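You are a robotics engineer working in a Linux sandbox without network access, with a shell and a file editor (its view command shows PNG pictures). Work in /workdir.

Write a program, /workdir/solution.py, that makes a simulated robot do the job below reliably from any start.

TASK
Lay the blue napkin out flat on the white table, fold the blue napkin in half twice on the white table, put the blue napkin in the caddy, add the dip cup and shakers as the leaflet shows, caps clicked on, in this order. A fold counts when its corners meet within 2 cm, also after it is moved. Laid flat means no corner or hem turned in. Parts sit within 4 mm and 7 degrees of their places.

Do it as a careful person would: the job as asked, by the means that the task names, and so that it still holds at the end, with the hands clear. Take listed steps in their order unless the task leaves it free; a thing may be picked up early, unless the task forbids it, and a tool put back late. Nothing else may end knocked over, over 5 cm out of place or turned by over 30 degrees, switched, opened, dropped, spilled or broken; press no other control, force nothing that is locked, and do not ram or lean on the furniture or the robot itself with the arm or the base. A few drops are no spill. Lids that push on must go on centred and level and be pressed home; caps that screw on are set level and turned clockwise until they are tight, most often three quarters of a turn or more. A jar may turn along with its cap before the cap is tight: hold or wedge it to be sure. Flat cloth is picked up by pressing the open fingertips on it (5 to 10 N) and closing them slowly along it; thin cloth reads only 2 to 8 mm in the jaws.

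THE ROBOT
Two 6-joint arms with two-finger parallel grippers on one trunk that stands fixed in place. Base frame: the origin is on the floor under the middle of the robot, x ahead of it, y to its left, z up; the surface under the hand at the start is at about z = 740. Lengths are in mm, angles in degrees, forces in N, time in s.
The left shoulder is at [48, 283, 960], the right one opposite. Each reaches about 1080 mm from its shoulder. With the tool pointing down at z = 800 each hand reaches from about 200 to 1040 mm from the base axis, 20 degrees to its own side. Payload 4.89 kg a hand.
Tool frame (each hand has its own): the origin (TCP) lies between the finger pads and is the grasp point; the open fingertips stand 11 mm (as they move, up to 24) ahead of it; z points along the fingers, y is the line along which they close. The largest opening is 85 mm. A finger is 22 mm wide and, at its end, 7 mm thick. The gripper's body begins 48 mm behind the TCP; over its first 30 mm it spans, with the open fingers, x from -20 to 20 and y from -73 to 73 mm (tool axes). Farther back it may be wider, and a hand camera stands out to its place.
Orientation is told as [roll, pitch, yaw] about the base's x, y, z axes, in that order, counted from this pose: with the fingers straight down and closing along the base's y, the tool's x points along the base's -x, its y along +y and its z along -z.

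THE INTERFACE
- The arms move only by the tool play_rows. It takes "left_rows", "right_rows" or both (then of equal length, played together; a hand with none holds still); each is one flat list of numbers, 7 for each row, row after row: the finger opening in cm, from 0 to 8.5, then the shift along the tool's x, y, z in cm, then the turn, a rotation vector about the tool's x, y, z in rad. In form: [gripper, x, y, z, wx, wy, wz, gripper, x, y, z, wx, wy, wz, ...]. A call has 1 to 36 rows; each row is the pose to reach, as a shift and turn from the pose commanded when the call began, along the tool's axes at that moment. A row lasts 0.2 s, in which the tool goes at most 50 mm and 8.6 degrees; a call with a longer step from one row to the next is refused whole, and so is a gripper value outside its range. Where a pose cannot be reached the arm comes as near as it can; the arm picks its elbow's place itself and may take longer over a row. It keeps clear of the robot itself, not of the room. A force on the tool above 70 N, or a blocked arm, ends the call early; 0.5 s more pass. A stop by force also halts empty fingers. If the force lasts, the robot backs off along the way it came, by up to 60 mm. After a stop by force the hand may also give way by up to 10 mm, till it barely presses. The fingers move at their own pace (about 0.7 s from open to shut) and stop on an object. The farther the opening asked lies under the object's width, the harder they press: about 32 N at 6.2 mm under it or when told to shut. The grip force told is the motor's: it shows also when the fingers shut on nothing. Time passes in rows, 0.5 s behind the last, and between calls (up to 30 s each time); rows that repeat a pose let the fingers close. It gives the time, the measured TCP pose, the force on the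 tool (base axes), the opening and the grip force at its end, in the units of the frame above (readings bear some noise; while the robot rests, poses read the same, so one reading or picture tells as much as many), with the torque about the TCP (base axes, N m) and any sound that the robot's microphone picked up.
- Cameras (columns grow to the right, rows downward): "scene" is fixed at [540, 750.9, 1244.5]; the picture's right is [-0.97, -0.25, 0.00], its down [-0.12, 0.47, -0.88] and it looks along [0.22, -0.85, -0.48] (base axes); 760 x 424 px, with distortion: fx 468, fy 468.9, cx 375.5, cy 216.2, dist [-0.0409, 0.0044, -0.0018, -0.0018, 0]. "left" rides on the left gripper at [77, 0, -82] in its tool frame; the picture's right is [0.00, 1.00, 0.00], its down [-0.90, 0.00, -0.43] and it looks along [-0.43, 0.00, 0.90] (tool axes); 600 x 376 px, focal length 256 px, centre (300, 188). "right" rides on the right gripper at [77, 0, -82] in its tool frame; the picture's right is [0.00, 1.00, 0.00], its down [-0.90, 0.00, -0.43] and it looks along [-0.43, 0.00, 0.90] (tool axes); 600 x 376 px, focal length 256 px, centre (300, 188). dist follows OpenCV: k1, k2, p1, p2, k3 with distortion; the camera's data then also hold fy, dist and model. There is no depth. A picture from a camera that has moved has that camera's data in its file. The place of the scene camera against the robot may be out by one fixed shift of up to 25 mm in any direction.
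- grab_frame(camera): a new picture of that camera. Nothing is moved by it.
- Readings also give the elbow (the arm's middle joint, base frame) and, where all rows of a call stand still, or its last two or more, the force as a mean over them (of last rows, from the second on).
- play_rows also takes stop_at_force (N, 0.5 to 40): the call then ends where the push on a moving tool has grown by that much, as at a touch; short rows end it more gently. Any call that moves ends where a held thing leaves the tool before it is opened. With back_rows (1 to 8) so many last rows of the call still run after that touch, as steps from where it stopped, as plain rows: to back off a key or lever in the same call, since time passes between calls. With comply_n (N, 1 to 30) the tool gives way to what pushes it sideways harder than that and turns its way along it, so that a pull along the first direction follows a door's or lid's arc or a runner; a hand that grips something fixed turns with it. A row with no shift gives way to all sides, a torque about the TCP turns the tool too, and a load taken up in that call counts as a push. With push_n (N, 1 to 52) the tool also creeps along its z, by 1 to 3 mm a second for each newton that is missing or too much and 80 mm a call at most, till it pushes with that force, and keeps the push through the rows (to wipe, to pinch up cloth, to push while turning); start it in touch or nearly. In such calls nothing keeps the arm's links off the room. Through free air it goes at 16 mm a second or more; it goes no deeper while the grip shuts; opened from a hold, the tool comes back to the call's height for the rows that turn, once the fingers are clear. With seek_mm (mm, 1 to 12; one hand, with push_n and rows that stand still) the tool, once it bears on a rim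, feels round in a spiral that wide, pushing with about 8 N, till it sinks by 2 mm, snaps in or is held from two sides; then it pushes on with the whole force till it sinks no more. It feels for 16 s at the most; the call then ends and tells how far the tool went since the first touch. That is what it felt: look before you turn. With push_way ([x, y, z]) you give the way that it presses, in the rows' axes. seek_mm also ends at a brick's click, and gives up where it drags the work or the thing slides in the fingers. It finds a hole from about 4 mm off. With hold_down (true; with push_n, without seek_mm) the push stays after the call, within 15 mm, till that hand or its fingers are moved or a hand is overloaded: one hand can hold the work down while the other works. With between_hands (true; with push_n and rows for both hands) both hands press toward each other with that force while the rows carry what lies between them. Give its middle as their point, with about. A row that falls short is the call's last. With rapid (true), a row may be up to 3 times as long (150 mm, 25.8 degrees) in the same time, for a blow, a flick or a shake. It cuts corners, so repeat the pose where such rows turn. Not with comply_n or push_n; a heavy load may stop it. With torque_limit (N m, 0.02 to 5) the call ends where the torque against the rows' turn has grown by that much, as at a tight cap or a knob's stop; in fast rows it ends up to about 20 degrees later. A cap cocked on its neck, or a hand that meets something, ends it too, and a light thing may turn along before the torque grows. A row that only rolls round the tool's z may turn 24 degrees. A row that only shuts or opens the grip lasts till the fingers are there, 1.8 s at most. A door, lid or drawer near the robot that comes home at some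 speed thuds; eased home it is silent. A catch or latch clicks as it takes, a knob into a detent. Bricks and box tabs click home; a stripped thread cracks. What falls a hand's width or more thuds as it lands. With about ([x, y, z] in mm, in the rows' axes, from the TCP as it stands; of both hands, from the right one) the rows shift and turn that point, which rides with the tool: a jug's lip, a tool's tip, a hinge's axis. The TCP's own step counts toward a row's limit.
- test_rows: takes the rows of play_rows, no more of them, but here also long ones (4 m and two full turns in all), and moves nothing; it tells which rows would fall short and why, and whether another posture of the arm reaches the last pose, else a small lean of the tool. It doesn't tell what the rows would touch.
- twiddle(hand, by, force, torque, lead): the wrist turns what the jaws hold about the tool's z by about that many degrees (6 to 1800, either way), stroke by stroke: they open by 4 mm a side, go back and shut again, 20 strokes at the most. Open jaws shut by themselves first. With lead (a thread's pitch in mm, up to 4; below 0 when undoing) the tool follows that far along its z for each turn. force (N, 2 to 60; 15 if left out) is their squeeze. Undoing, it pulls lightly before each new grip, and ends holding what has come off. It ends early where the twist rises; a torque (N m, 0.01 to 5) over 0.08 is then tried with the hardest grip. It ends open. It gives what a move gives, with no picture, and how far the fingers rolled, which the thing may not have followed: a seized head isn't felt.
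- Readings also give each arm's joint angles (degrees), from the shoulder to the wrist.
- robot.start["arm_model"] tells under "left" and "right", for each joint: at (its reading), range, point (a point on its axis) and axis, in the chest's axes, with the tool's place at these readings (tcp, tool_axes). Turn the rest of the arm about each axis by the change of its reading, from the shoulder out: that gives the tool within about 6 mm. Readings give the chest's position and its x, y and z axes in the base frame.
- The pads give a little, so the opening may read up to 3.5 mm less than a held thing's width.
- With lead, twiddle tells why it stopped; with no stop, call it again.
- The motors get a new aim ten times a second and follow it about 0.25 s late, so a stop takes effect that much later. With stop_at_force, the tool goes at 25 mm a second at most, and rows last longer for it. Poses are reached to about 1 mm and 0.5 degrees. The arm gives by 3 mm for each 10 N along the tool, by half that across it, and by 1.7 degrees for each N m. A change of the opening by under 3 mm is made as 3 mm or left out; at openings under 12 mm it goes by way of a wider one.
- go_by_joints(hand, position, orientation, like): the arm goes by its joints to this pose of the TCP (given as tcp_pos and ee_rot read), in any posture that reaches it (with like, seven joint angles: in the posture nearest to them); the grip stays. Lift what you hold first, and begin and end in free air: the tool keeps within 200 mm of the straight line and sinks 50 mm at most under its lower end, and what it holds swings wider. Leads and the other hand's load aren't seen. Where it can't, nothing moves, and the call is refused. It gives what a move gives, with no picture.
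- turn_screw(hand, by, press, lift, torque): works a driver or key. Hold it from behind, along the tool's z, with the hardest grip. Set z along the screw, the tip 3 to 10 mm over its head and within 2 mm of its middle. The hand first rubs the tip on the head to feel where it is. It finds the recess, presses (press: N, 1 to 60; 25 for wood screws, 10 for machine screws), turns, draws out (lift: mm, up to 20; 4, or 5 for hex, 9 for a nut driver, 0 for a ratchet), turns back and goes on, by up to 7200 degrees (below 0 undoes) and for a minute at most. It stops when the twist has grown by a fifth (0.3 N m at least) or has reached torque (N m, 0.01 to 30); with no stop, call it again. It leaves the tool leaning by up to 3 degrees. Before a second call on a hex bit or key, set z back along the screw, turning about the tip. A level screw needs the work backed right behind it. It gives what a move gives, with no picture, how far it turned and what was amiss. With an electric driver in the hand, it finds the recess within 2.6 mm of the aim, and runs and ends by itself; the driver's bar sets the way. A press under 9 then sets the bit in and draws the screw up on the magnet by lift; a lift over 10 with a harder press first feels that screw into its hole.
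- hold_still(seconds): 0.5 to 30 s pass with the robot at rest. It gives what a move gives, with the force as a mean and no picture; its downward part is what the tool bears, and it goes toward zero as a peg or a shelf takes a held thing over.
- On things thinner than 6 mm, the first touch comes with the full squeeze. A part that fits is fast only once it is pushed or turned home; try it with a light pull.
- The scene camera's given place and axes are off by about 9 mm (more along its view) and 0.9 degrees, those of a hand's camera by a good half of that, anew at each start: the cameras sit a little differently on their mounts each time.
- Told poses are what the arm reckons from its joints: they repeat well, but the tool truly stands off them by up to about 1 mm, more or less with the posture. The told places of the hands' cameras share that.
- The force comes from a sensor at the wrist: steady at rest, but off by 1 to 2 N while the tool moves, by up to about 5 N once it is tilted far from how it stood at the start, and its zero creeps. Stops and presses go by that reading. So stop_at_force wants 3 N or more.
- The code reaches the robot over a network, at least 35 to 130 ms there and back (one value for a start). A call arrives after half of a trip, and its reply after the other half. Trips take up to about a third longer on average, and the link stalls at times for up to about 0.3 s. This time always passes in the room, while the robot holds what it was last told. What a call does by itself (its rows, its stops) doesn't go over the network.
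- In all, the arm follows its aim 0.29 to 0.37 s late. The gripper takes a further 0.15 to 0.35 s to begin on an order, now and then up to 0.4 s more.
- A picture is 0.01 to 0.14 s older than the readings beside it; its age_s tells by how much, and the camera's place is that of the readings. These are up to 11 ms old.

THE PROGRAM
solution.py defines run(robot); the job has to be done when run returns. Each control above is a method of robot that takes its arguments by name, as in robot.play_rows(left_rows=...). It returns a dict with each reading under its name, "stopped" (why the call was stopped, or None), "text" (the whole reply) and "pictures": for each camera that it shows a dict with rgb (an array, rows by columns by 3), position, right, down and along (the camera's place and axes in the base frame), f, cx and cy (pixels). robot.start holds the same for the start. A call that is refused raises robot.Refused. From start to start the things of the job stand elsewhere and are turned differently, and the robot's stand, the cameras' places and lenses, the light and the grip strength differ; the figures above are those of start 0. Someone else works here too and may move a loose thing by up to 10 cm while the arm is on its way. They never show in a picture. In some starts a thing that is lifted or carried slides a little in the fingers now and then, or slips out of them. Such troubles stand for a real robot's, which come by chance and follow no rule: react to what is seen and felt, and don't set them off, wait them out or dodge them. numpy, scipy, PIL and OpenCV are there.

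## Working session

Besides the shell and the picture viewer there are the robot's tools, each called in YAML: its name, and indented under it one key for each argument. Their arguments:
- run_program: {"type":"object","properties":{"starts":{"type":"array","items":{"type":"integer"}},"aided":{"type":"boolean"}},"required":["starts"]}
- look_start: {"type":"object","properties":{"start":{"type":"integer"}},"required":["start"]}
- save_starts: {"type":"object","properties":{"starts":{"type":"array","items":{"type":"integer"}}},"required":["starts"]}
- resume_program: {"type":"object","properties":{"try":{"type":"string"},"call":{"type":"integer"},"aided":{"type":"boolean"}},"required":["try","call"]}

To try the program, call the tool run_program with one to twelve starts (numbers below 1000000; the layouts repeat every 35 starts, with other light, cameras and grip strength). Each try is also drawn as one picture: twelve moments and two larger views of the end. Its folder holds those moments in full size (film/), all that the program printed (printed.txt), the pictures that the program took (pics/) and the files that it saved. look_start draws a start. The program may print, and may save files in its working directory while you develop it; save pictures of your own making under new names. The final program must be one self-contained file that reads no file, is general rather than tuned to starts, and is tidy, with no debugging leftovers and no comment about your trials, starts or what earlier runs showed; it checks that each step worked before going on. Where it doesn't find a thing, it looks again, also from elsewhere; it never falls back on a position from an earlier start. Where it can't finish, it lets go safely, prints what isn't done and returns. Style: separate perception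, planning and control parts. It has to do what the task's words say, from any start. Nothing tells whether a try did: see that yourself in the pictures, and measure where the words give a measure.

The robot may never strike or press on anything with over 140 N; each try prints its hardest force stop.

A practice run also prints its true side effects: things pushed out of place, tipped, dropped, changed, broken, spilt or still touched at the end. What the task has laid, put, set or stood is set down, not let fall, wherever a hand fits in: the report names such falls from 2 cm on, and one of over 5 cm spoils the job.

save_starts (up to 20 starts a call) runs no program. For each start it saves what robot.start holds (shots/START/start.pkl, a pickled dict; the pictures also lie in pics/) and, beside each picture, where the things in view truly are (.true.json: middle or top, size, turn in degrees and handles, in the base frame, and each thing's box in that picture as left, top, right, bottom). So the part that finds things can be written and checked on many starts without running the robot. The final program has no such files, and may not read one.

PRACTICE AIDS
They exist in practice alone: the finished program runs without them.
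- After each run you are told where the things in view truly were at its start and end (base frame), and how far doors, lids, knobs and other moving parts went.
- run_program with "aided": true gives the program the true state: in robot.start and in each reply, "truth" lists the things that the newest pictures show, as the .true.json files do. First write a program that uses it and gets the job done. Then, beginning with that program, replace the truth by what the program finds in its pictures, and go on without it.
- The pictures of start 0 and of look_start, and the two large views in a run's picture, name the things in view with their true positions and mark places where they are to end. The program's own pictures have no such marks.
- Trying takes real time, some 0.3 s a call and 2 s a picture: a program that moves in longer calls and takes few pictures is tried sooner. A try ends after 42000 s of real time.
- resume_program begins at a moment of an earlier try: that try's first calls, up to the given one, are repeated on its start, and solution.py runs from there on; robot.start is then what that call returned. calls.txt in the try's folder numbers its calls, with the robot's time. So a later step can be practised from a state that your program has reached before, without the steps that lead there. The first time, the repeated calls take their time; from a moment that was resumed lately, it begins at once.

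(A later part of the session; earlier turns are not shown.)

```bash
cd /workdir && cat src/c_planning.py
```

```text
# --------------------------------------------------------------------------------------
# Planning
# --------------------------------------------------------------------------------------

ARM_BASE = {hand: vec(60, 420 * SIDE[hand], 960) for hand in HANDS}
REST = {hand: Pose(vec(420, 430 * SIDE[hand]), 1020) for hand in HANDS}
CAMERA = vec(77, 0, -82)
FINGERTIP = 22.0
TRAVEL_Z = 890.0

GRIP_HEIGHT = {CUP: 45.0, SALT: 48.0, PEPPER: 48.0, CAP: 24.5}
AROUND_PART = 58.0
ON_PART = 34.0
SEATING_YAW = 90.0

PINCH_Z = TABLE_Z + 32
PINCH_WIDTH = 40.0
HEM_DEPTH = 13.0
HEM_INSET = 30.0
TOP_LAYER_DEPTH = 28.0
NAPKIN_MARGIN = 10.0
V = dict(b1=3, path1=1, d2=0, tilt2=0, pinch2=(4, 14), shiftT=0)


@dataclass
class Pinch:
    """Press the open fingers on the cloth, move by `slide`, then shut while moving by `shift`."""

    pose: Pose
    slide: np.ndarray = (0.0, 0.0)
    shift: np.ndarray = (0.0, 0.0)


@dataclass
class Table:
    front: float
    left_end: float
    work_y: float

    @property
    def back(self):
        """The far side of the strip in which the napkin is worked."""
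        return self.front + NAPKIN_MARGIN + NAPKIN_SIDE

    def spot(self, depth, aside=0.0):
        return vec(self.front + depth, self.work_y + aside)

    def is_in_the_way(self, part):
        return part.xy[1] < self.work_y + 290

    def is_by_leaflet(self, xy):
        return (xy[..., 0] > self.back) & (xy[..., 1] < self.work_y + 135)


def wrist_joints(hand, pose):
    """Where the arm's three wrist joints are, from the forearm's end to the hand."""
    pointing = pose.axes()[:, 2]
    last = pose.position() - 242 * pointing
    x, y, _ = last - ARM_BASE[hand]
    swing = np.arctan2(y, x) + SIDE[hand] * np.arcsin(127 / max(np.hypot(x, y), 127))
    aside = at_height(left_of(heading(np.degrees(swing))), 0.0)
    middle = last - 100 * unit(np.cross(pointing, aside))
    return np.array([middle + 127 * SIDE[hand] * aside, middle, last])


def within_reach(hand, pose):
    """Whether the upper arm and forearm together span the way to the wrist."""
    return norm(wrist_joints(hand, pose)[0] - ARM_BASE[hand]) < 806


def arms_clear(poses):
    left, right = (wrist_joints(hand, poses[hand]) for hand in HANDS)
    return norm(left[:, None] - right).min() > 140


def made_reachable(hand, pose):
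    """The pose, leant away from the shoulder and then drawn in, no more than is needed."""
    outward = unit(pose.xy - ARM_BASE[hand][:2])
    for step in range(80):
        candidate = pose.but(tilt=pose.tilt - left_of(outward) * 2 * min(step, 18),
                             xy=pose.xy - outward * 10 * max(step - 18, 0))
        if within_reach(hand, candidate):
            break
    return candidate


def nearer_hand(xy):
    return "left" if xy[1] > 0 else "right"


def viewing_pose(xy, distance, slant, yaw=0.0):
    """A pose whose camera sees this spot of the table clear of the fingers."""
    ahead = heading(yaw)
    pose = Pose(xy, TABLE_Z, yaw, tilt=left_of(ahead) * (15.5 - slant))
    down, forward = heading(slant)
    position = pose.position() - distance * at_height(ahead * forward, -down) - pose.axes() @ CAMERA
    return pose.but(xy=position[:2], z=position[2])


def closing_along(direction, preferred=0.0):
    """The yaw nearest to the preferred one at which the fingers close along this direction."""
    return (bearing(direction) - preferred) % 180 - 90 + preferred


def hand_frame(offsets, yaw):
    """Distances across the fingers and along their closing line."""
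    return abs(offsets @ np.stack([heading(yaw), left_of(heading(yaw))], 1))


def finger_room(scene, part, xy, yaw):
    """The gap round the open hand, were it to grip the part at this spot."""
    grip_z = part.foot + GRIP_HEIGHT[part.kind]
    boxes = ((grip_z - FINGERTIP, (11, AROUND_PART / 2 + 10)), (grip_z + 8, (20, 68)))
    gaps = [norm(np.maximum(hand_frame(other.xy - xy, yaw) - half, 0)) - PART_RADIUS
            for other in scene.parts if other is not part
            for bottom, half in boxes if other.top > bottom - 5]
    tips = xy + np.array([a * 11 * heading(yaw) + b * left_of(heading(yaw))
                          for a in (-1, 0, 1) for b in (-37, -25, 25, 37)])
    if part.foot < TRAY_FLOOR:
        gaps.append(scene.caddy.distance(tips).min())
    if scene.napkin:
        gaps.append(scene.napkin.distance(tips).min())
    return min(gaps + [30.0])


def plan_grip_yaw(scene, part):
    """The yaw with most room for the fingers, or None if the part is hemmed in."""
    yaw = max(range(-90, 91, 5), key=lambda a: finger_room(scene, part, part.xy, a) - abs(a) / 30)
    return yaw if finger_room(scene, part, part.xy, yaw) > 2 else None


def can_pick(hand, xy):
    return within_reach(hand, Pose(xy, TRAVEL_Z))


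def plan_free_spot(scene, part, yaw, spots, liked):
    """The spot with most room round it; among roomy ones, the nearest to the liked one."""
    def room(xy):
        gaps = [norm(other.xy - xy) for other in scene.parts if other is not part]
        gaps.append(scene.napkin.distance(xy[None])[0] + 25 if scene.napkin else np.inf)
        return min(gaps + [95, 55 + 4 * finger_room(scene, part, xy, yaw)])

    return max(spots, key=lambda xy: room(xy) - 0.02 * norm(xy - liked))


def plan_parking(scene, part, yaw):
    table = scene.table
    spots = Area((table.front + 45, table.work_y + 325), (table.front + 400, table.left_end - 38), 12)
    reached = [xy for xy in spots.cells.reshape(-1, 2) if can_pick("left", xy)]
    return plan_free_spot(scene, part, yaw, reached, part.xy)


def plan_relay(scene, part, yaw):
    """A spot that both hands reach."""
    table = scene.table
    spots = Area(table.spot(110, -130), table.spot(230, 130), 20).cells.reshape(-1, 2)
    reached = [xy for xy in spots if all(can_pick(hand, xy) for hand in HANDS)]
    return plan_free_spot(scene, part, yaw, reached, table.spot(170, -80))


def clear_height(scene, part, points, yaw):
    """The lowest height at which the carried part's foot and the hand pass these points."""
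    height = np.where(scene.caddy.distance(points) < 45, CADDY_TOP, TABLE_Z)
    if scene.napkin:
        near = scene.napkin.distance(points) < 35
        height = np.maximum(height, np.where(near, TABLE_Z + 58, TABLE_Z))
    for other in scene.parts:
        if other is not part:
            local = hand_frame(points - other.xy, yaw)
            for half, below in (((42, 56), 0), ((48, 88), GRIP_HEIGHT[part.kind] + 8)):
                near = (local < half).all(-1)
                height = np.maximum(height, np.where(near, other.top - below, TABLE_Z))
    return height + 13


def plan_carry(scene, part, hand, goal, yaw):
    """A low way to the goal, round things rather than over them: points and foot heights."""
    def way(via):
        corners = (part.xy, via, goal)
        points = np.vstack([np.linspace(a, b, int(norm(b - a) / 20) + 2)[:-1]
                            for a, b in zip(corners, corners[1:])] + [goal])
        return points, maximum_filter1d(clear_height(scene, part, points, yaw), 3)

    table = scene.table
    low, high = np.minimum(part.xy, goal) - 120, np.maximum(part.xy, goal) + 120
    low[0], high[0] = table.front + 35, table.back - 50
    high[1] = min(high[1], table.left_end - 35)
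    vias = [xy for xy in Area(low, high, 35).cells.reshape(-1, 2) if can_pick(hand, xy)]
    return min(map(way, [(part.xy + goal) / 2] + vias), key=lambda w: (w[1] - TABLE_Z + 10).sum())


def can_pinch(scene, hand, pose):
    """Whether the fingers land on the table there, with the hand clear of everything else."""
    table = scene.table
    ahead, aside = abs(heading(pose.yaw))
    tips, body = 11 * ahead + (pose.opening / 2 + 7) * aside, 20 * ahead + 73 * aside
    x, y = pose.xy
    before_leaflet = (x + tips < table.back + 12 and x + body < table.back + 42
                      or y > table.work_y + 200)
    return (x > table.front + 5 and before_leaflet
            and within_reach(hand, pose.raised(30))
            and scene.caddy.distance(pose.xy) > 30
            and all(norm(part.xy - pose.xy) > 65 for part in scene.parts))


def tip_pinch(napkin, tip):
    inward = napkin.inward(tip)
    return Pose(tip + 12 * inward, PINCH_Z + 4, closing_along(inward), 36)


def plan_tip_pinch(scene, hand, merit, avoid=()):
    """The pinch at the outline's point of highest merit that the hand can get at, or None."""
    napkin = scene.napkin
    for tip in napkin.outline[np.argsort(-merit)][::3]:
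        if all(norm(tip - spot) > 50 for spot in avoid):
            pose = tip_pinch(napkin, tip)
            if can_pinch(scene, hand, pose):
                return Pinch(pose)
    return None


def side_corner_merit(napkin, held):
    """For a napkin dragged out from one point: how far each outline point stands out sideways."""
    reach = norm(napkin.outline - held)
    trailing = napkin.outline[reach.argmax()]
    sideways = abs((napkin.outline - trailing) @ left_of(unit(held - trailing)))
    return sideways + 3 * napkin.sharpness() - 5 * np.maximum(220 - reach, 0)


def plan_hem_pinches(scene):
    """Two-handed pinches across the napkin's hems; long ones facing the robot come first.

    Where the napkin is mostly doubled, both fingers go on the cloth to take the top layer alone.
    """
    napkin, plans = scene.napkin, []
    depth = HEM_DEPTH if napkin.cover > 0.57 else TOP_LAYER_DEPTH
    facing_bonus = np.clip(250 * (1 - napkin.cover), 10, 50)
    for start, end in napkin.hems():
        along = unit(end - start)
        inward = left_of(along)
        spots = [napkin.edge_point(xy, -inward) + depth * inward
                 for xy in (start + HEM_INSET * along, end - HEM_INSET * along)]
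        for left, right in (spots, spots[::-1]):
            askew = bearing(left - right) - 90
            poses = {hand: Pose(xy, PINCH_Z, closing_along(inward, askew / 2 - 20 * SIDE[hand]), 38)
                     for hand, xy in zip(HANDS, (left, right))}
            if (abs(askew) < 105 and arms_clear(poses)
                    and all(can_pinch(scene, hand, pose) for hand, pose in poses.items())):
                plans.append((norm(end - start) + facing_bonus * inward[0], poses))
    plans.sort(key=lambda plan: -plan[0])
    return [{hand: Pinch(pose) for hand, pose in poses.items()} for _, poses in plans]


def plan_pull(scene):
    """First and last poses that pull an open napkin up to the table's front, if it's far off."""
    napkin = scene.napkin
    near_right, _, _, near_left = napkin.corners()
    wipes = {}
    for hand, share in zip(HANDS, (0.85, 0.15)):
        hem = napkin.edge_point(near_right + share * (near_left - near_right), -napkin.ahead)
        start = Pose(hem + 35 * napkin.ahead, PINCH_Z - 3, 0.0, PINCH_WIDTH)
        spare = max(hem[0] - scene.table.front - NAPKIN_MARGIN, 0)
        wipes[hand] = start, start.but(xy=start.xy - (spare, 0))
    return wipes if max(norm(a.xy - b.xy) for a, b in wipes.values()) > 8 else None


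def plan_stroke(scene, hand, mark):
    """A first and a last pose between which the fingers spread and one sweeps out over the hem."""
    start = Pose(mark.place - np.clip(2 * mark.short + 18, 40, 76) * mark.outward, PINCH_Z - 3,
                 closing_along(mark.outward, -20 * SIDE[hand]), 0)
    for held_back in range(0, 17, 4):
        end = start.but(xy=mark.place - (38 + held_back) * mark.outward, opening=80)
        if can_pinch(scene, hand, end):
            return start, end
    return None


def plan_smoothing(scene, marks, strokes):
    """Strokes for the worst curls, one for each hand if both fit. Counts them in `strokes`."""
    wipes = {}
    for index in sorted(range(len(marks)), key=lambda i: -marks[i].short / (1 + strokes[i])):
        mark = marks[index]
        if mark.short < 6 or strokes[index] >= 2:
            continue
        if mark.place[0] > scene.table.back + 8 and not wipes and plan_pull(scene):
            return plan_pull(scene)
        hand = nearer_hand(mark.place - scene.napkin.middle)
        stroke = hand not in wipes and plan_stroke(scene, hand, mark)
        if stroke and wipes:
            beside = wipes[OTHER[hand]][1]
            if (norm(beside.xy - stroke[1].xy) < 215
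                    or not arms_clear({hand: stroke[1], OTHER[hand]: beside})):
                continue
        if stroke:
            wipes[hand] = stroke
            strokes[index] += 1
    return wipes


def plan_first_fold(scene):
    """Pinches on the middles of the near and far hems, and the side to which the fold is laid."""
    napkin = scene.napkin
    stripe = napkin.middle_stripe(napkin.chords(True, np.linspace(0.12, 0.88, 6)))
    far_hand = nearer_hand(vec(0, scene.table.work_y))
    ahead = unit(stripe[3:].mean(0) - stripe[:3].mean(0))
    middle = stripe.mean(0) + V["b1"] * SIDE[far_hand] * left_of(ahead)
    pinches = {}
    for hand, outward in ((OTHER[far_hand], -ahead), (far_hand, ahead)):
        xy = napkin.edge_point(middle + outward * NAPKIN_SIDE / 2, outward) - HEM_DEPTH * outward
        pinches[hand] = Pinch(Pose(xy, PINCH_Z, closing_along(left_of(ahead)), PINCH_WIDTH))
    return pinches, -SIDE[far_hand]


def plan_second_fold(napkin, crease_side):
    """Pinches on the middles of the crease and of the open side, whose two layers are shoved up."""
    pinches = {}
    for hand in HANDS:
        outward = SIDE[hand] * napkin.left
        edge = napkin.edge_point(napkin.middle + outward * napkin.size[1] / 2, outward)
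        pose = Pose(edge, PINCH_Z, closing_along(napkin.ahead, -90 * SIDE[hand]), PINCH_WIDTH)
        if SIDE[hand] == crease_side:
            pinches[hand] = Pinch(pose.but(xy=edge - 10 * outward))
        else:
            xy = edge + V["pinch2"][0] * outward - V["d2"] * napkin.ahead
            pinches[hand] = Pinch(pose.but(xy=xy), slide=-V["pinch2"][1] * outward)
    return pinches


def plan_scoop(napkin, crease_side):
    """A pinch across the far edge that takes all layers: the outer finger sweeps them inward."""
    edge = napkin.edge_point(napkin.middle + napkin.ahead * napkin.size[0] / 2
                             - V["shiftT"] * crease_side * napkin.left, napkin.ahead)
    pose = Pose(edge - 2 * napkin.ahead, PINCH_Z, closing_along(napkin.ahead, 90), 32, 3 * napkin.left)
    return Pinch(pose, shift=-14 * napkin.ahead)


def plan_top_pinch(scene, hand):
    """A pinch with both fingers on the cloth, which takes its top layer alone; None if none fits."""
    napkin, caddy = scene.napkin, scene.caddy
    spots = Area(napkin.middle - 200, napkin.middle + 200, 10).cells.reshape(-1, 2)
    spots = spots[napkin.distance(spots) == 0]
    depths = norm(spots[:, None] - napkin.outline).min(1)
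    for xy in spots[np.argsort(abs(depths - 40) + 0.1 * spots[:, 0])]:
        pose = Pose(xy, PINCH_Z + 18, 0.0, PINCH_WIDTH)
        in_tray = abs(caddy.to_local(xy) - TRAY_MIDDLE).max() < TRAY_HALF - 40
        if in_tray and within_reach(hand, pose.raised(150)) or can_pinch(scene, hand, pose):
            return Pinch(pose)
    return None
```

```bash
cd /workdir && cat src/d_control.py
```

```text
# --------------------------------------------------------------------------------------
# Control
# --------------------------------------------------------------------------------------

def wavering(track):
    """Rows that stand quite still would each wait for the fingers, so they waver a little."""
    return [pose.but(xy=pose.xy + 0.02 * (row % 2)) for row, pose in enumerate(track)]


class Arms:
    """Moves the hands through poses given in the base frame."""

    def __init__(self, robot):
        self.robot = robot
        self.readings = dict(robot.start)
        self.opening = {hand: OPEN for hand in HANDS}
        self.snaps_heard = 0

    def pose(self, hand):
        position = vec(*self.readings[hand + "_tcp_pos"])
        rotation = Rotation.from_euler("xyz", self.readings[hand + "_ee_rot"], degrees=True)
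        up = rotation.apply([0, 0, 1])
        tilt = unit(left_of(up[:2])) * np.degrees(np.arctan2(norm(up[:2]), up[2]))
        ahead = turn([*-tilt, 0]) @ rotation.apply([1, 0, 0])
        yaw = np.degrees(np.arctan2(ahead[1], ahead[0]))
        return Pose(position[:2], position[2], yaw, self.opening[hand], tilt)

    def width(self, hand):
        return self.readings[hand + "_grip_width"]

    @staticmethod
    def rows(start, poses):
        axes, numbers = start.axes(), []
        for pose in poses:
            numbers += [np.clip(pose.opening, 0, OPEN) / 10,
                        *(pose.position() - start.position()) @ axes / 10,
                        *Rotation.from_matrix(axes.T @ pose.axes()).as_rotvec()]
        return [float(number) for number in numbers]

    def can_reach(self, poses):
        rows = {hand + "_rows": self.rows(self.pose(hand), [pose]) for hand, pose in poses.items()}
        try:
            return "every row is in reach" in self.robot.test_rows(**rows)["text"]
        except self.robot.Refused:
            return False

    def play(self, tracks, **options):
        """Play one pose per row and hand. Returns the last reply."""
        starts = {hand: self.pose(hand) for hand in tracks}
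        for first in range(0, len(next(iter(tracks.values()))), 36):
            chunks = {hand: track[first:first + 36] for hand, track in tracks.items()}
            rows = {hand + "_rows": self.rows(starts[hand], chunks[hand]) for hand in tracks}
            try:
                reply = self.robot.play_rows(**rows, **options)
            except self.robot.Refused as refusal:
                raise Setback(f"a move was refused ({refusal})")
            self.readings.update(reply)
            self.snaps_heard += "snap" in reply["text"]
            starts = {hand: chunk[-1] for hand, chunk in chunks.items()}
            self.opening.update({hand: pose.opening for hand, pose in starts.items()})
            if reply["stopped"]:
                break
        return reply

    def move(self, ways, step=45.0, **options):
        """Go through waypoints, the hands in step. Returns whether a touch ended the move."""
        tracks = {hand: [] for hand in ways}
        before = np.array([self.pose(hand).numbers() for hand in ways])
        for poses in zip(*ways.values()):
            after = np.array([made_reachable(h, p).numbers() for h, p in zip(ways, poses)])
            change = after - before
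            turning = abs(change[:, 3]) + norm(change[:, 5:])
            count = int(max((norm(change[:, :3]) / step).max(), (turning / 8).max())) + 1
            for numbers in np.linspace(before, after, count + 1)[1:]:
                for track, row in zip(tracks.values(), numbers):
                    track.append(Pose.from_numbers(row))
            before = after
        stopped = self.play(tracks, **options)["stopped"]
        if stopped and "as much as was asked" in stopped:
            return True
        if stopped:
            raise Setback(stopped)
        if any(norm(self.pose(h).position() - t[-1].position()) > 25 for h, t in tracks.items()):
            raise Setback("a hand fell short of its way")
        return False

    def go(self, hand, *way, **options):
        return self.move({hand: way}, **options)

    def go_exactly(self, hand, pose):
        for _ in range(3):
            if norm(self.pose(hand).position() - pose.position()) > 0.5:
                self.go(hand, pose)

    def travel(self, goals):
        """Go to the goals above everything that stands on the table."""
        ways = {}
        for hand, goal in goals.items():
            here = self.pose(hand)
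            ways[hand] = [pose.but(z=max(pose.z, TRAVEL_Z)) for pose in (here, goal)] + [goal]
        self.move(ways)

    def rest(self, *hands):
        goals = {h: REST[h] for h in hands or HANDS
                 if norm(self.pose(h).position() - REST[h].position()) > 20}
        if goals:
            self.travel(goals)

    def set_opening(self, hands, opening):
        self.play({hand: [self.pose(hand).but(opening=opening)] * 3 for hand in hands})

    def push(self, hand, force, **options):
        """Press along the fingers on the spot."""
        self.play({hand: [self.pose(hand)] * 6}, push_n=force, **options)


class Scene:
    """What is known of the table and the things on it, and the looks that keep it current."""

    def __init__(self, arms):
        self.arms = arms
        self.mounts = {hand: np.zeros(6) for hand in HANDS}
        self.caddy = self.table = self.napkin = None
        self.parts = []
        self.seated = []

    def look(self, hand, pose=None):
        if pose:
            self.arms.travel({hand: pose})
        picture = self.arms.robot.grab_frame(camera=hand)["pictures"][hand]
        return View(hand, picture, self.mounts[hand])

    def search_caddy(self):
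        self.arms.rest("left")
        for y in (-340, -220, -460, -80):
            view = self.look("right", viewing_pose(vec(690, y), 420, 5))
            caddy = find_caddy(view)
            fit = caddy and fit_caddy([view], caddy, self.mounts, ["right"])
            if fit:
                return fit[0], view
        raise GiveUp("the caddy was not found")

    def calibrate(self):
        """Find the caddy and the table's front, and each camera's true place on its hand."""
        for _ in range(3):
            caddy, first = self.search_caddy()
            middle = caddy.middle
            near = [first] + [self.look("right", viewing_pose(middle, *how))
                              for how in ((330, 8, 70), (290, 35, 0), (330, 8, -70), (360, 0, -125))]
            self.arms.rest("right")
            far = [self.look("left", Pose(middle + (dx, dy), z, yaw)) for dx, dy, z, yaw in
                   ((-220, 170, 980, -35), (-90, 220, 1000, -115), (-90, 190, 900, -70))]
            fit = fit_caddy(near + far, caddy, self.mounts, HANDS)
            if fit:
                self.caddy, self.mounts = fit
                near_side = self.caddy.middle[0] - CADDY_HALF[0]
                front = find_table_edge(near, (near_side - 200, middle[1] - 250),
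                                        (near_side - 22, middle[1] + 250), 0)
                if front:
                    self.table = Table(front, None, self.caddy.middle[1] + CADDY_HALF[1] + 250)
                    return
        raise GiveUp("the caddy and the table's edge could not be measured")

    def see_caddy(self):
        """Measure the caddy's place anew from close by. Returns the view."""
        for _ in range(3):
            view = self.look("right", viewing_pose(self.caddy.to_base((50, 0)), 270, 12))
            fit = fit_caddy([view], self.caddy, self.mounts)
            if fit and norm(fit[0].middle - self.caddy.middle) < 25:
                self.caddy = fit[0]
                return view
            self.caddy = self.search_caddy()[0]
        raise Setback("the caddy could not be measured")

    def napkin_area(self, y):
        return Area((self.table.front - 8, y - 420), (self.table.front + 540, y + 420))

    def see_napkin(self, z=TABLE_Z + 2):
        """Look at the napkin where it was last known, then along the whole table."""
        table = self.table
        places = [self.napkin.middle[1]] if self.napkin else []
        places += [table.work_y, table.work_y + 300, self.caddy.middle[1]]
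        while places:
            y = places.pop(0)
            hand = nearer_hand(vec(0, y))
            self.arms.rest(OTHER[hand])
            views = [self.look(hand, viewing_pose(vec(table.front + depth, y), 340, slant))
                     for depth, slant in ((100, 5), (290, 0))]
            self.napkin = find_napkin(views, self.napkin_area(y), z)
            if self.napkin and abs(self.napkin.middle[1] - y) > 130 and len(places) < 6:
                places = [self.napkin.middle[1]] + [y] * (len(places) + 1)
            elif self.napkin:
                self.arms.rest(hand)
                return self.napkin
        raise GiveUp("the napkin was not found on the table")

    def scan(self, hand, ys, nudge):
        self.arms.rest(OTHER[hand])
        depths = (130, 240, 350)
        return [self.look(hand, Pose(vec(self.table.front + depth, y) + nudge, 915))
                for k, y in enumerate(ys) for depth in (depths[::-1] if k % 2 else depths)]

    def see_parts(self, everywhere=True):
        """Find the parts that aren't seated yet. Returns whether all of them were found."""
        table = self.table
        wanted = list(KINDS)
        for part in self.seated:
            wanted.remove(part.kind)
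        sweeps = [("left", (150, 430), (0, 0)), ("left", (290, -10), (-45, 0))]
        if everywhere:
            sweeps += [("right", (-170, -480), (-45, 0)), ("left", (520, 220), (40, 0))]
        views = []
        for hand, asides, nudge in sweeps:
            views += self.scan(hand, table.work_y + vec(*asides), vec(*nudge))
            if table.left_end is None:
                table.left_end = find_table_edge(views, table.spot(20, 400), table.spot(450, 800), 1)
            ys = [view.position[1] for view in views]
            top = min(max(ys) + 250, table.left_end or np.inf)
            area = Area((table.front, min(ys) - 220), (table.front + 520, top))
            bare = ~table.is_by_leaflet(area.cells)
            if self.napkin:
                bare &= self.napkin.distance(area.cells) > 0
            found = find_parts(views, area, bare, wanted)
            if len(found) == len(wanted) and table.left_end:
                break
        if table.left_end is None:
            raise GiveUp("the table's left end was not found")
        self.parts = self.seated + found
        return len(found) == len(wanted)


class PartHandling:
    """Picks up, carries, sets down and seats the cup, the shakers and the caps."""

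    def __init__(self, arms, scene):
        self.arms, self.scene = arms, scene

    def holding_pose(self, part, xy, foot, yaw, opening=ON_PART):
        return Pose(xy, foot + GRIP_HEIGHT[part.kind], yaw, opening)

    def pick(self, hand, part, yaw):
        arms = self.arms
        arms.rest(OTHER[hand])
        for back in (0, 25):
            above = Pose(part.xy - back * heading(yaw), max(part.top + 62, 860), yaw)
            xy = pinpoint(self.scene.look(hand, above), part, 14)
            if xy is not None:
                break
        else:
            raise Setback(f"the {part.kind} is no longer where it was seen")
        part.xy = xy
        grip = self.holding_pose(part, xy, part.foot, yaw, AROUND_PART)
        arms.go(hand, grip.but(z=max(part.top, TABLE_Z + 70) + FINGERTIP + 10))
        if arms.go(hand, grip, stop_at_force=8):
            raise Setback(f"the fingers met something beside the {part.kind}")
        arms.go_exactly(hand, grip)
        arms.set_opening([hand], ON_PART)
        self.check_hold(hand, part)

    def check_hold(self, hand, part):
        if not 36 < self.arms.width(hand) < 42.5:
            raise Setback(f"the {part.kind} is not in the fingers")

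    def carry(self, hand, part, goal, yaw, foot):
        points, heights = plan_carry(self.scene, part, hand, goal, yaw)
        heights = np.append(heights[:-3], np.maximum(heights[-3:], foot))
        way = [self.holding_pose(part, xy, z, yaw) for xy, z in zip(points, heights)]
        above = self.holding_pose(part, goal, foot, yaw)
        self.arms.go(hand, *way, above, step=30)
        self.check_hold(hand, part)
        return above

    def let_go(self, hand):
        self.arms.set_opening([hand], AROUND_PART - 4)
        here = self.arms.pose(hand)
        self.arms.go(hand, here.but(z=max(here.z + 30, TRAVEL_Z)))

    def shift(self, hand, part, plan_spot):
        """Stand the part elsewhere on the table."""
        yaw = plan_grip_yaw(self.scene, part)
        if yaw is None:
            raise Setback(f"there is no room to grip the {part.kind}")
        goal = plan_spot(self.scene, part, yaw)
        self.pick(hand, part, yaw)
        self.set_down(hand, part, goal, yaw)

    def set_down(self, hand, part, goal, yaw):
        above = self.carry(hand, part, goal, yaw, TABLE_Z + 13)
        self.arms.go(hand, above.raised(-15), stop_at_force=4)
        self.let_go(hand)
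        part.xy, part.foot = goal, TABLE_Z

    def bring_near(self, part):
        """Stand the part in the table's middle, unless the right hand can take it where it is."""
        roomy = finger_room(self.scene, part, part.xy, SEATING_YAW) > 8
        if not (roomy and can_pick("right", part.xy)):
            self.shift("left" if can_pick("left", part.xy) else "right", part, plan_relay)

    def insert(self, part, xy, rim, seat):
        """Lower the part past the rim on to its seat, feeling for the way in if it catches."""
        arms = self.arms
        self.pick("right", part, SEATING_YAW)
        above = self.carry("right", part, xy, SEATING_YAW, rim + 9)
        arms.go_exactly("right", above)

        def gap():
            return arms.pose("right").z - GRIP_HEIGHT[part.kind] - seat

        if arms.go("right", above.raised(seat - rim - 14), stop_at_force=4) and gap() > 3.5:
            arms.push("right", 10, seek_mm=5)
        part.xy = xy
        if not -4 < gap() < 0.6 * (rim - seat):
            arms.go("right", arms.pose("right").but(z=above.z))
            self.set_down("right", part, plan_relay(self.scene, part, SEATING_YAW), SEATING_YAW)
            raise Setback(f"the {part.kind} did not go in")
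        self.let_go("right")
        part.foot = seat

    def see_at(self, kind, xy, foot):
        """The exact place of such a part, if it sits at this spot and height."""
        for back in (0, 30):
            above = Pose(xy - back * heading(SEATING_YAW), foot + HEIGHT[kind] + 70, SEATING_YAW)
            seen = pinpoint(self.scene.look("right", above), Part(kind, xy, foot), 8)
            if seen is not None and norm(seen - xy) < 4:
                return seen
        return None

    def press_cap(self, xy):
        """Press the cap home with the shut fingertips."""
        above = Pose(xy, CAP_FOOT + HEIGHT[CAP] + FINGERTIP + 14, SEATING_YAW, 0)
        self.arms.go("right", *[above.raised(20)] * 4, above)
        self.arms.go("right", above.raised(-20), stop_at_force=5)
        self.arms.push("right", 52)
        self.arms.play({"right": [self.arms.pose("right").raised(up) for up in (20, 40, 60)]})

    def recover(self):
        """After a setback: set down what a hand still holds, and lift the hands clear."""
        for hand in HANDS:
            here = self.arms.pose(hand)
            if here.opening <= ON_PART < self.arms.width(hand) - 2:
                self.arms.go(hand, here.but(z=TABLE_Z + FINGERTIP), stop_at_force=4)
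            if here.z < TRAVEL_Z - 5:
                self.let_go(hand)


class ClothHandling:
    """Pinches, spreads, folds and carries the napkin."""

    def __init__(self, arms, scene):
        self.arms, self.scene = arms, scene
        self.pinched_in_vain = []

    def holds(self, hand):
        return self.arms.opening[hand] == 0 and self.arms.width(hand) > 0.4

    def pinch(self, pinches, force=7):
        arms = self.arms
        arms.travel({hand: pinch.pose.raised(60) for hand, pinch in pinches.items()})
        arms.move({hand: [pinch.pose.raised(10), pinch.pose] for hand, pinch in pinches.items()})
        sliding = any(norm(vec(*pinch.slide)) for pinch in pinches.values())
        stages = [(0, 0)] * 4 + [(s, 0) for s in (0.25, 0.5, 0.75, 1, 1, 1) if sliding]
        stages += [(1, shut) for shut in np.minimum(np.arange(1, 9) / 6, 1)]
        tracks = {}
        for hand, pinch in pinches.items():
            here = arms.pose(hand)
            tracks[hand] = wavering([
                here.but(xy=here.xy + slid * vec(*pinch.slide) + shut * vec(*pinch.shift),
                         opening=pinch.pose.opening * (1 - shut)) for slid, shut in stages])
        arms.play(tracks, push_n=force)
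        missed = [hand for hand in pinches if not self.holds(hand)]
        if missed:
            self.pinched_in_vain += [pinches[hand].pose.xy for hand in missed]
            raise Setback(f"the {missed[0]} hand pinched no cloth")
        arms.move({hand: [arms.pose(hand).raised(12)] for hand in pinches})

    def let_go(self, hands, opening=PINCH_WIDTH):
        self.arms.set_opening(hands, opening)
        self.arms.move({hand: [self.arms.pose(hand).raised(90)] for hand in hands})

    def follow(self, hand, way, yaw=0.0, **options):
        """Carry the cloth through (xy, z) points."""
        self.arms.go(hand, *[Pose(xy, z, yaw, 0) for xy, z in way], **options)

    def sweep(self, way, span, yaws, **options):
        """Carry the cloth through (middle, z) points with the hands `span` apart."""
        self.arms.move({hand: [Pose(xy + SIDE[hand] * span / 2, z, yaws[hand], 0) for xy, z in way]
                        for hand in HANDS}, **options)

    def lift_and_square(self, height, turn_with_cloth=True):
        """Lift with both hands and bring them side by side. Returns their yaws."""
        here = {hand: self.arms.pose(hand) for hand in HANDS}
        middle, span = (here["left"].xy + here["right"].xy) / 2, here["left"].xy - here["right"].xy
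        askew = bearing(span) - 90
        yaws = {hand: here[hand].yaw - askew if turn_with_cloth else 0.0 for hand in HANDS}
        goal = self.scene.table.spot(60)
        ways = {hand: [here[hand].raised(120)] for hand in HANDS}
        for share, hand in itertools.product((0.25, 0.5, 0.75, 1), HANDS):
            xy = (middle + share * (goal - middle)
                  + SIDE[hand] * norm(span) / 2 * heading(90 + askew * (1 - share)))
            z = here[hand].z + 120 + np.sqrt(share) * (height - here[hand].z - 120)
            ways[hand].append(Pose(xy, z, here[hand].yaw + share * (yaws[hand] - here[hand].yaw), 0))
        self.arms.move(ways)
        return yaws

    def draw_on_to_table(self, span, yaws, depth):
        """Let the cloth hang in front of the table, then draw it flat over the table's edge."""
        table = self.scene.table
        way = [(-64, 1070), (-64, 900), (-4, 810), (96, 790), (depth - 15, 775), (depth, 769)]
        self.sweep([(table.spot(x), z) for x, z in way], vec(0, span), yaws, step=38)
        self.let_go(HANDS, 26)

    def pull_taut(self, yaws, most):
        """Move the hands apart until the cloth between them pulls. Returns their distance."""
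        left, right = (self.arms.pose(hand) for hand in HANDS)
        if norm(left.xy - right.xy) < most - 6:
            self.sweep([((left.xy + right.xy) / 2, left.z)], vec(0, most), yaws, stop_at_force=3)
        return norm(self.arms.pose("left").xy - self.arms.pose("right").xy)

    def lay_by_hem(self, pinches):
        self.pinch(pinches)
        yaws = self.lift_and_square(1105)
        span = self.pull_taut(yaws, NAPKIN_SIDE - 2 * HEM_INSET)
        self.draw_on_to_table(span - 2, yaws, NAPKIN_MARGIN + NAPKIN_SIDE - 24)

    def wipe(self, wipes):
        """Press lightly on the cloth with each hand, from its first pose to its last."""
        arms = self.arms
        arms.travel({hand: start.raised(60) for hand, (start, _) in wipes.items()})
        arms.move({hand: [start.raised(10), start] for hand, (start, _) in wipes.items()})
        tracks = {}
        for hand, (start, end) in wipes.items():
            here, change = arms.pose(hand).numbers(), end.numbers() - start.numbers()
            tracks[hand] = wavering([Pose.from_numbers(here + share * change)
                                     for share in np.clip(np.arange(-3, 14) / 10, 0, 1)])
        arms.play(tracks, push_n=4)
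        arms.move({hand: [arms.pose(hand).raised(60)] for hand in wipes})

    def pinch_sharp_tip(self, hand):
        napkin = self.scene.napkin
        merit = 8 * napkin.sharpness() - napkin.outline @ vec(0.3, 0.2 * SIDE[hand])
        pinch = plan_tip_pinch(self.scene, hand, merit, self.pinched_in_vain[-2:])
        if pinch is None:
            return False
        self.pinch({hand: pinch})
        return True

    def heap_in_middle(self, hand):
        """Lift the held cloth off whatever it lies on and lower it in the middle of the table."""
        table, here = self.scene.table, self.arms.pose(hand)
        middle = table.spot(170, -60)
        self.follow(hand, [(here.xy, max(here.z, 950)), ((here.xy + middle) / 2, 1180),
                           (middle, 1180), (middle, 950), (middle + (0, 60), 790)])
        self.let_go([hand])
        self.scene.napkin = None

    def pinch_top_layer(self, hand):
        pinch = plan_top_pinch(self.scene, hand)
        if pinch:
            self.pinch({hand: pinch})
        return pinch is not None

    def bring_to_middle(self, unfolding=False):
        """Heap the napkin in the table's middle. Held by its top layer, a folded one falls open."""
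        first = nearer_hand(self.scene.napkin.middle - (0, self.scene.table.work_y - 100))
        grips = (self.pinch_sharp_tip, self.pinch_top_layer)
        for grip, hand in itertools.product(grips[::-1] if unfolding else grips, (first, OTHER[first])):
            if grip(hand):
                return self.heap_in_middle(hand)
        raise GiveUp("the napkin lies out of the hands' reach")

    def drag_out(self):
        """Let the napkin hang from the left hand, then drag it out. Returns where it is held."""
        scene, table = self.scene, self.scene.table
        self.follow("left", [(scene.napkin.middle, 950), (table.spot(216, 100), 1205),
                             (table.spot(156, -200), 1205), (table.spot(156), 990),
                             (table.spot(156, 160), 820), (table.spot(156, 240), 785)])
        views = [scene.look("right", viewing_pose(table.spot(depth, -70), 330, slant))
                 for depth, slant in ((110, 5), (250, 12))]
        scene.napkin = find_napkin(views, scene.napkin_area(table.work_y))
        if not (scene.napkin and self.holds("left")):
            raise Setback("the napkin was lost while it was dragged out")
        return self.arms.pose("left").xy

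    def pinch_best(self, hand, merit):
        pinch = plan_tip_pinch(self.scene, hand, merit)
        if pinch is None:
            raise Setback("no corner of the napkin can be got at")
        self.pinch({hand: pinch})

    def shake_out(self):
        """Drag the napkin out by a corner, take a side corner too, and lay it."""
        arms, scene = self.arms, self.scene
        if not self.pinch_sharp_tip("left"):
            return self.bring_to_middle()
        held = self.drag_out()
        reach = norm(scene.napkin.outline - held)
        if reach.max() < NAPKIN_SIDE - 15:
            # So short a trail isn't held by a corner, but its end, which hung lowest, is one.
            self.let_go(["left"])
            arms.rest("right")
            self.pinch_best("left", reach + 4 * scene.napkin.sharpness())
            held = self.drag_out()
        self.pinch_best("right", side_corner_merit(scene.napkin, held))
        yaws = self.lift_and_square(1090, turn_with_cloth=False)
        self.draw_on_to_table(self.pull_taut(yaws, 450) - 4, yaws, NAPKIN_SIDE - 15)

    def fold_first(self):
        """Lift the napkin by its middle line and lay it over sideways. Returns the crease's side."""
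        table = self.scene.table
        pinches, side = plan_first_fold(self.scene)
        self.pinch(pinches)
        here = {hand: self.arms.pose(hand) for hand in HANDS}
        self.arms.move({hand: [here[hand].but(z=945)] for hand in HANDS}, step=30)
        span = here["left"].xy - here["right"].xy
        depth = NAPKIN_MARGIN + NAPKIN_SIDE / 2
        way = [(-140, 945), (-105, 900), (-20, 810), (30, 785), (60, 772)]
        if V["path1"]:
            way = [(-150, 945), (-175, 942)] + [(-185, 940)] * 5 + [(-150, 932), (-70, 897), (5, 825), (50, 787), (80, 772)]
        self.sweep([(table.spot(depth, side * y), z) for y, z in way],
                   vec(np.sign(span[0]) * norm(span), 0), dict.fromkeys(HANDS, 0.0), step=30)
        self.let_go(HANDS)
        return side

    def fold_second(self, crease_side):
        table = self.scene.table
        self.pinch(plan_second_fold(self.scene.napkin, crease_side))
        here = {hand: self.arms.pose(hand) for hand in HANDS}
        self.arms.move({hand: [here[hand].but(z=945)] for hand in HANDS}, step=35)
        way = [(-34, 945, 0), (-44, 850, 0), (-4, 810, 0), (76, 795, 0), (170, 780, 1), (210, 772, 1)]
        half_span = norm(here["left"].xy - here["right"].xy) / 2 + 1
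        self.arms.move({hand: [Pose(table.spot(x, SIDE[hand] * half_span - 20), z, -90.0 * SIDE[hand], 0,
                                    (0.0, lean * V["tilt2"])) for x, z, lean in way]
                        for hand in HANDS}, step=35)
        self.let_go(HANDS, 32)

    def lay_in_tray(self, crease_side):
        """Take the folded napkin by its last crease and draw it over the caddy's near wall."""
        caddy = self.scene.caddy
        self.pinch({"right": plan_scoop(self.scene.napkin, crease_side)}, force=8)
        here = self.arms.pose("right")
        lift = [(here.xy - (back, 0), here.z + up) for back, up in ((0, 40), (60, 120), (140, 180))]
        lay = [(caddy.to_base((x, -V["shiftT"] * crease_side)), z) for x, z in
               ((-189, 950), (-199, 860), (-149, 815), (-69, 800), (1, 785), (38, 775))]
        self.follow("right", lift + lay, 90 + caddy.angle, step=30)
        self.let_go(["right"], 26)

    def recover(self):
        """After a setback: put down the cloth that is still held, and lift the hands clear."""
        arms = self.arms
        aloft = [hand for hand in HANDS if self.holds(hand) and arms.pose(hand).z > PINCH_Z + 25]
        for hand in HANDS:
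            if hand not in aloft[:1] and arms.pose(hand).opening < OPEN:
                self.let_go([hand])
                arms.rest(hand)
        if aloft:
            self.heap_in_middle(aloft[0])
        arms.rest()
```

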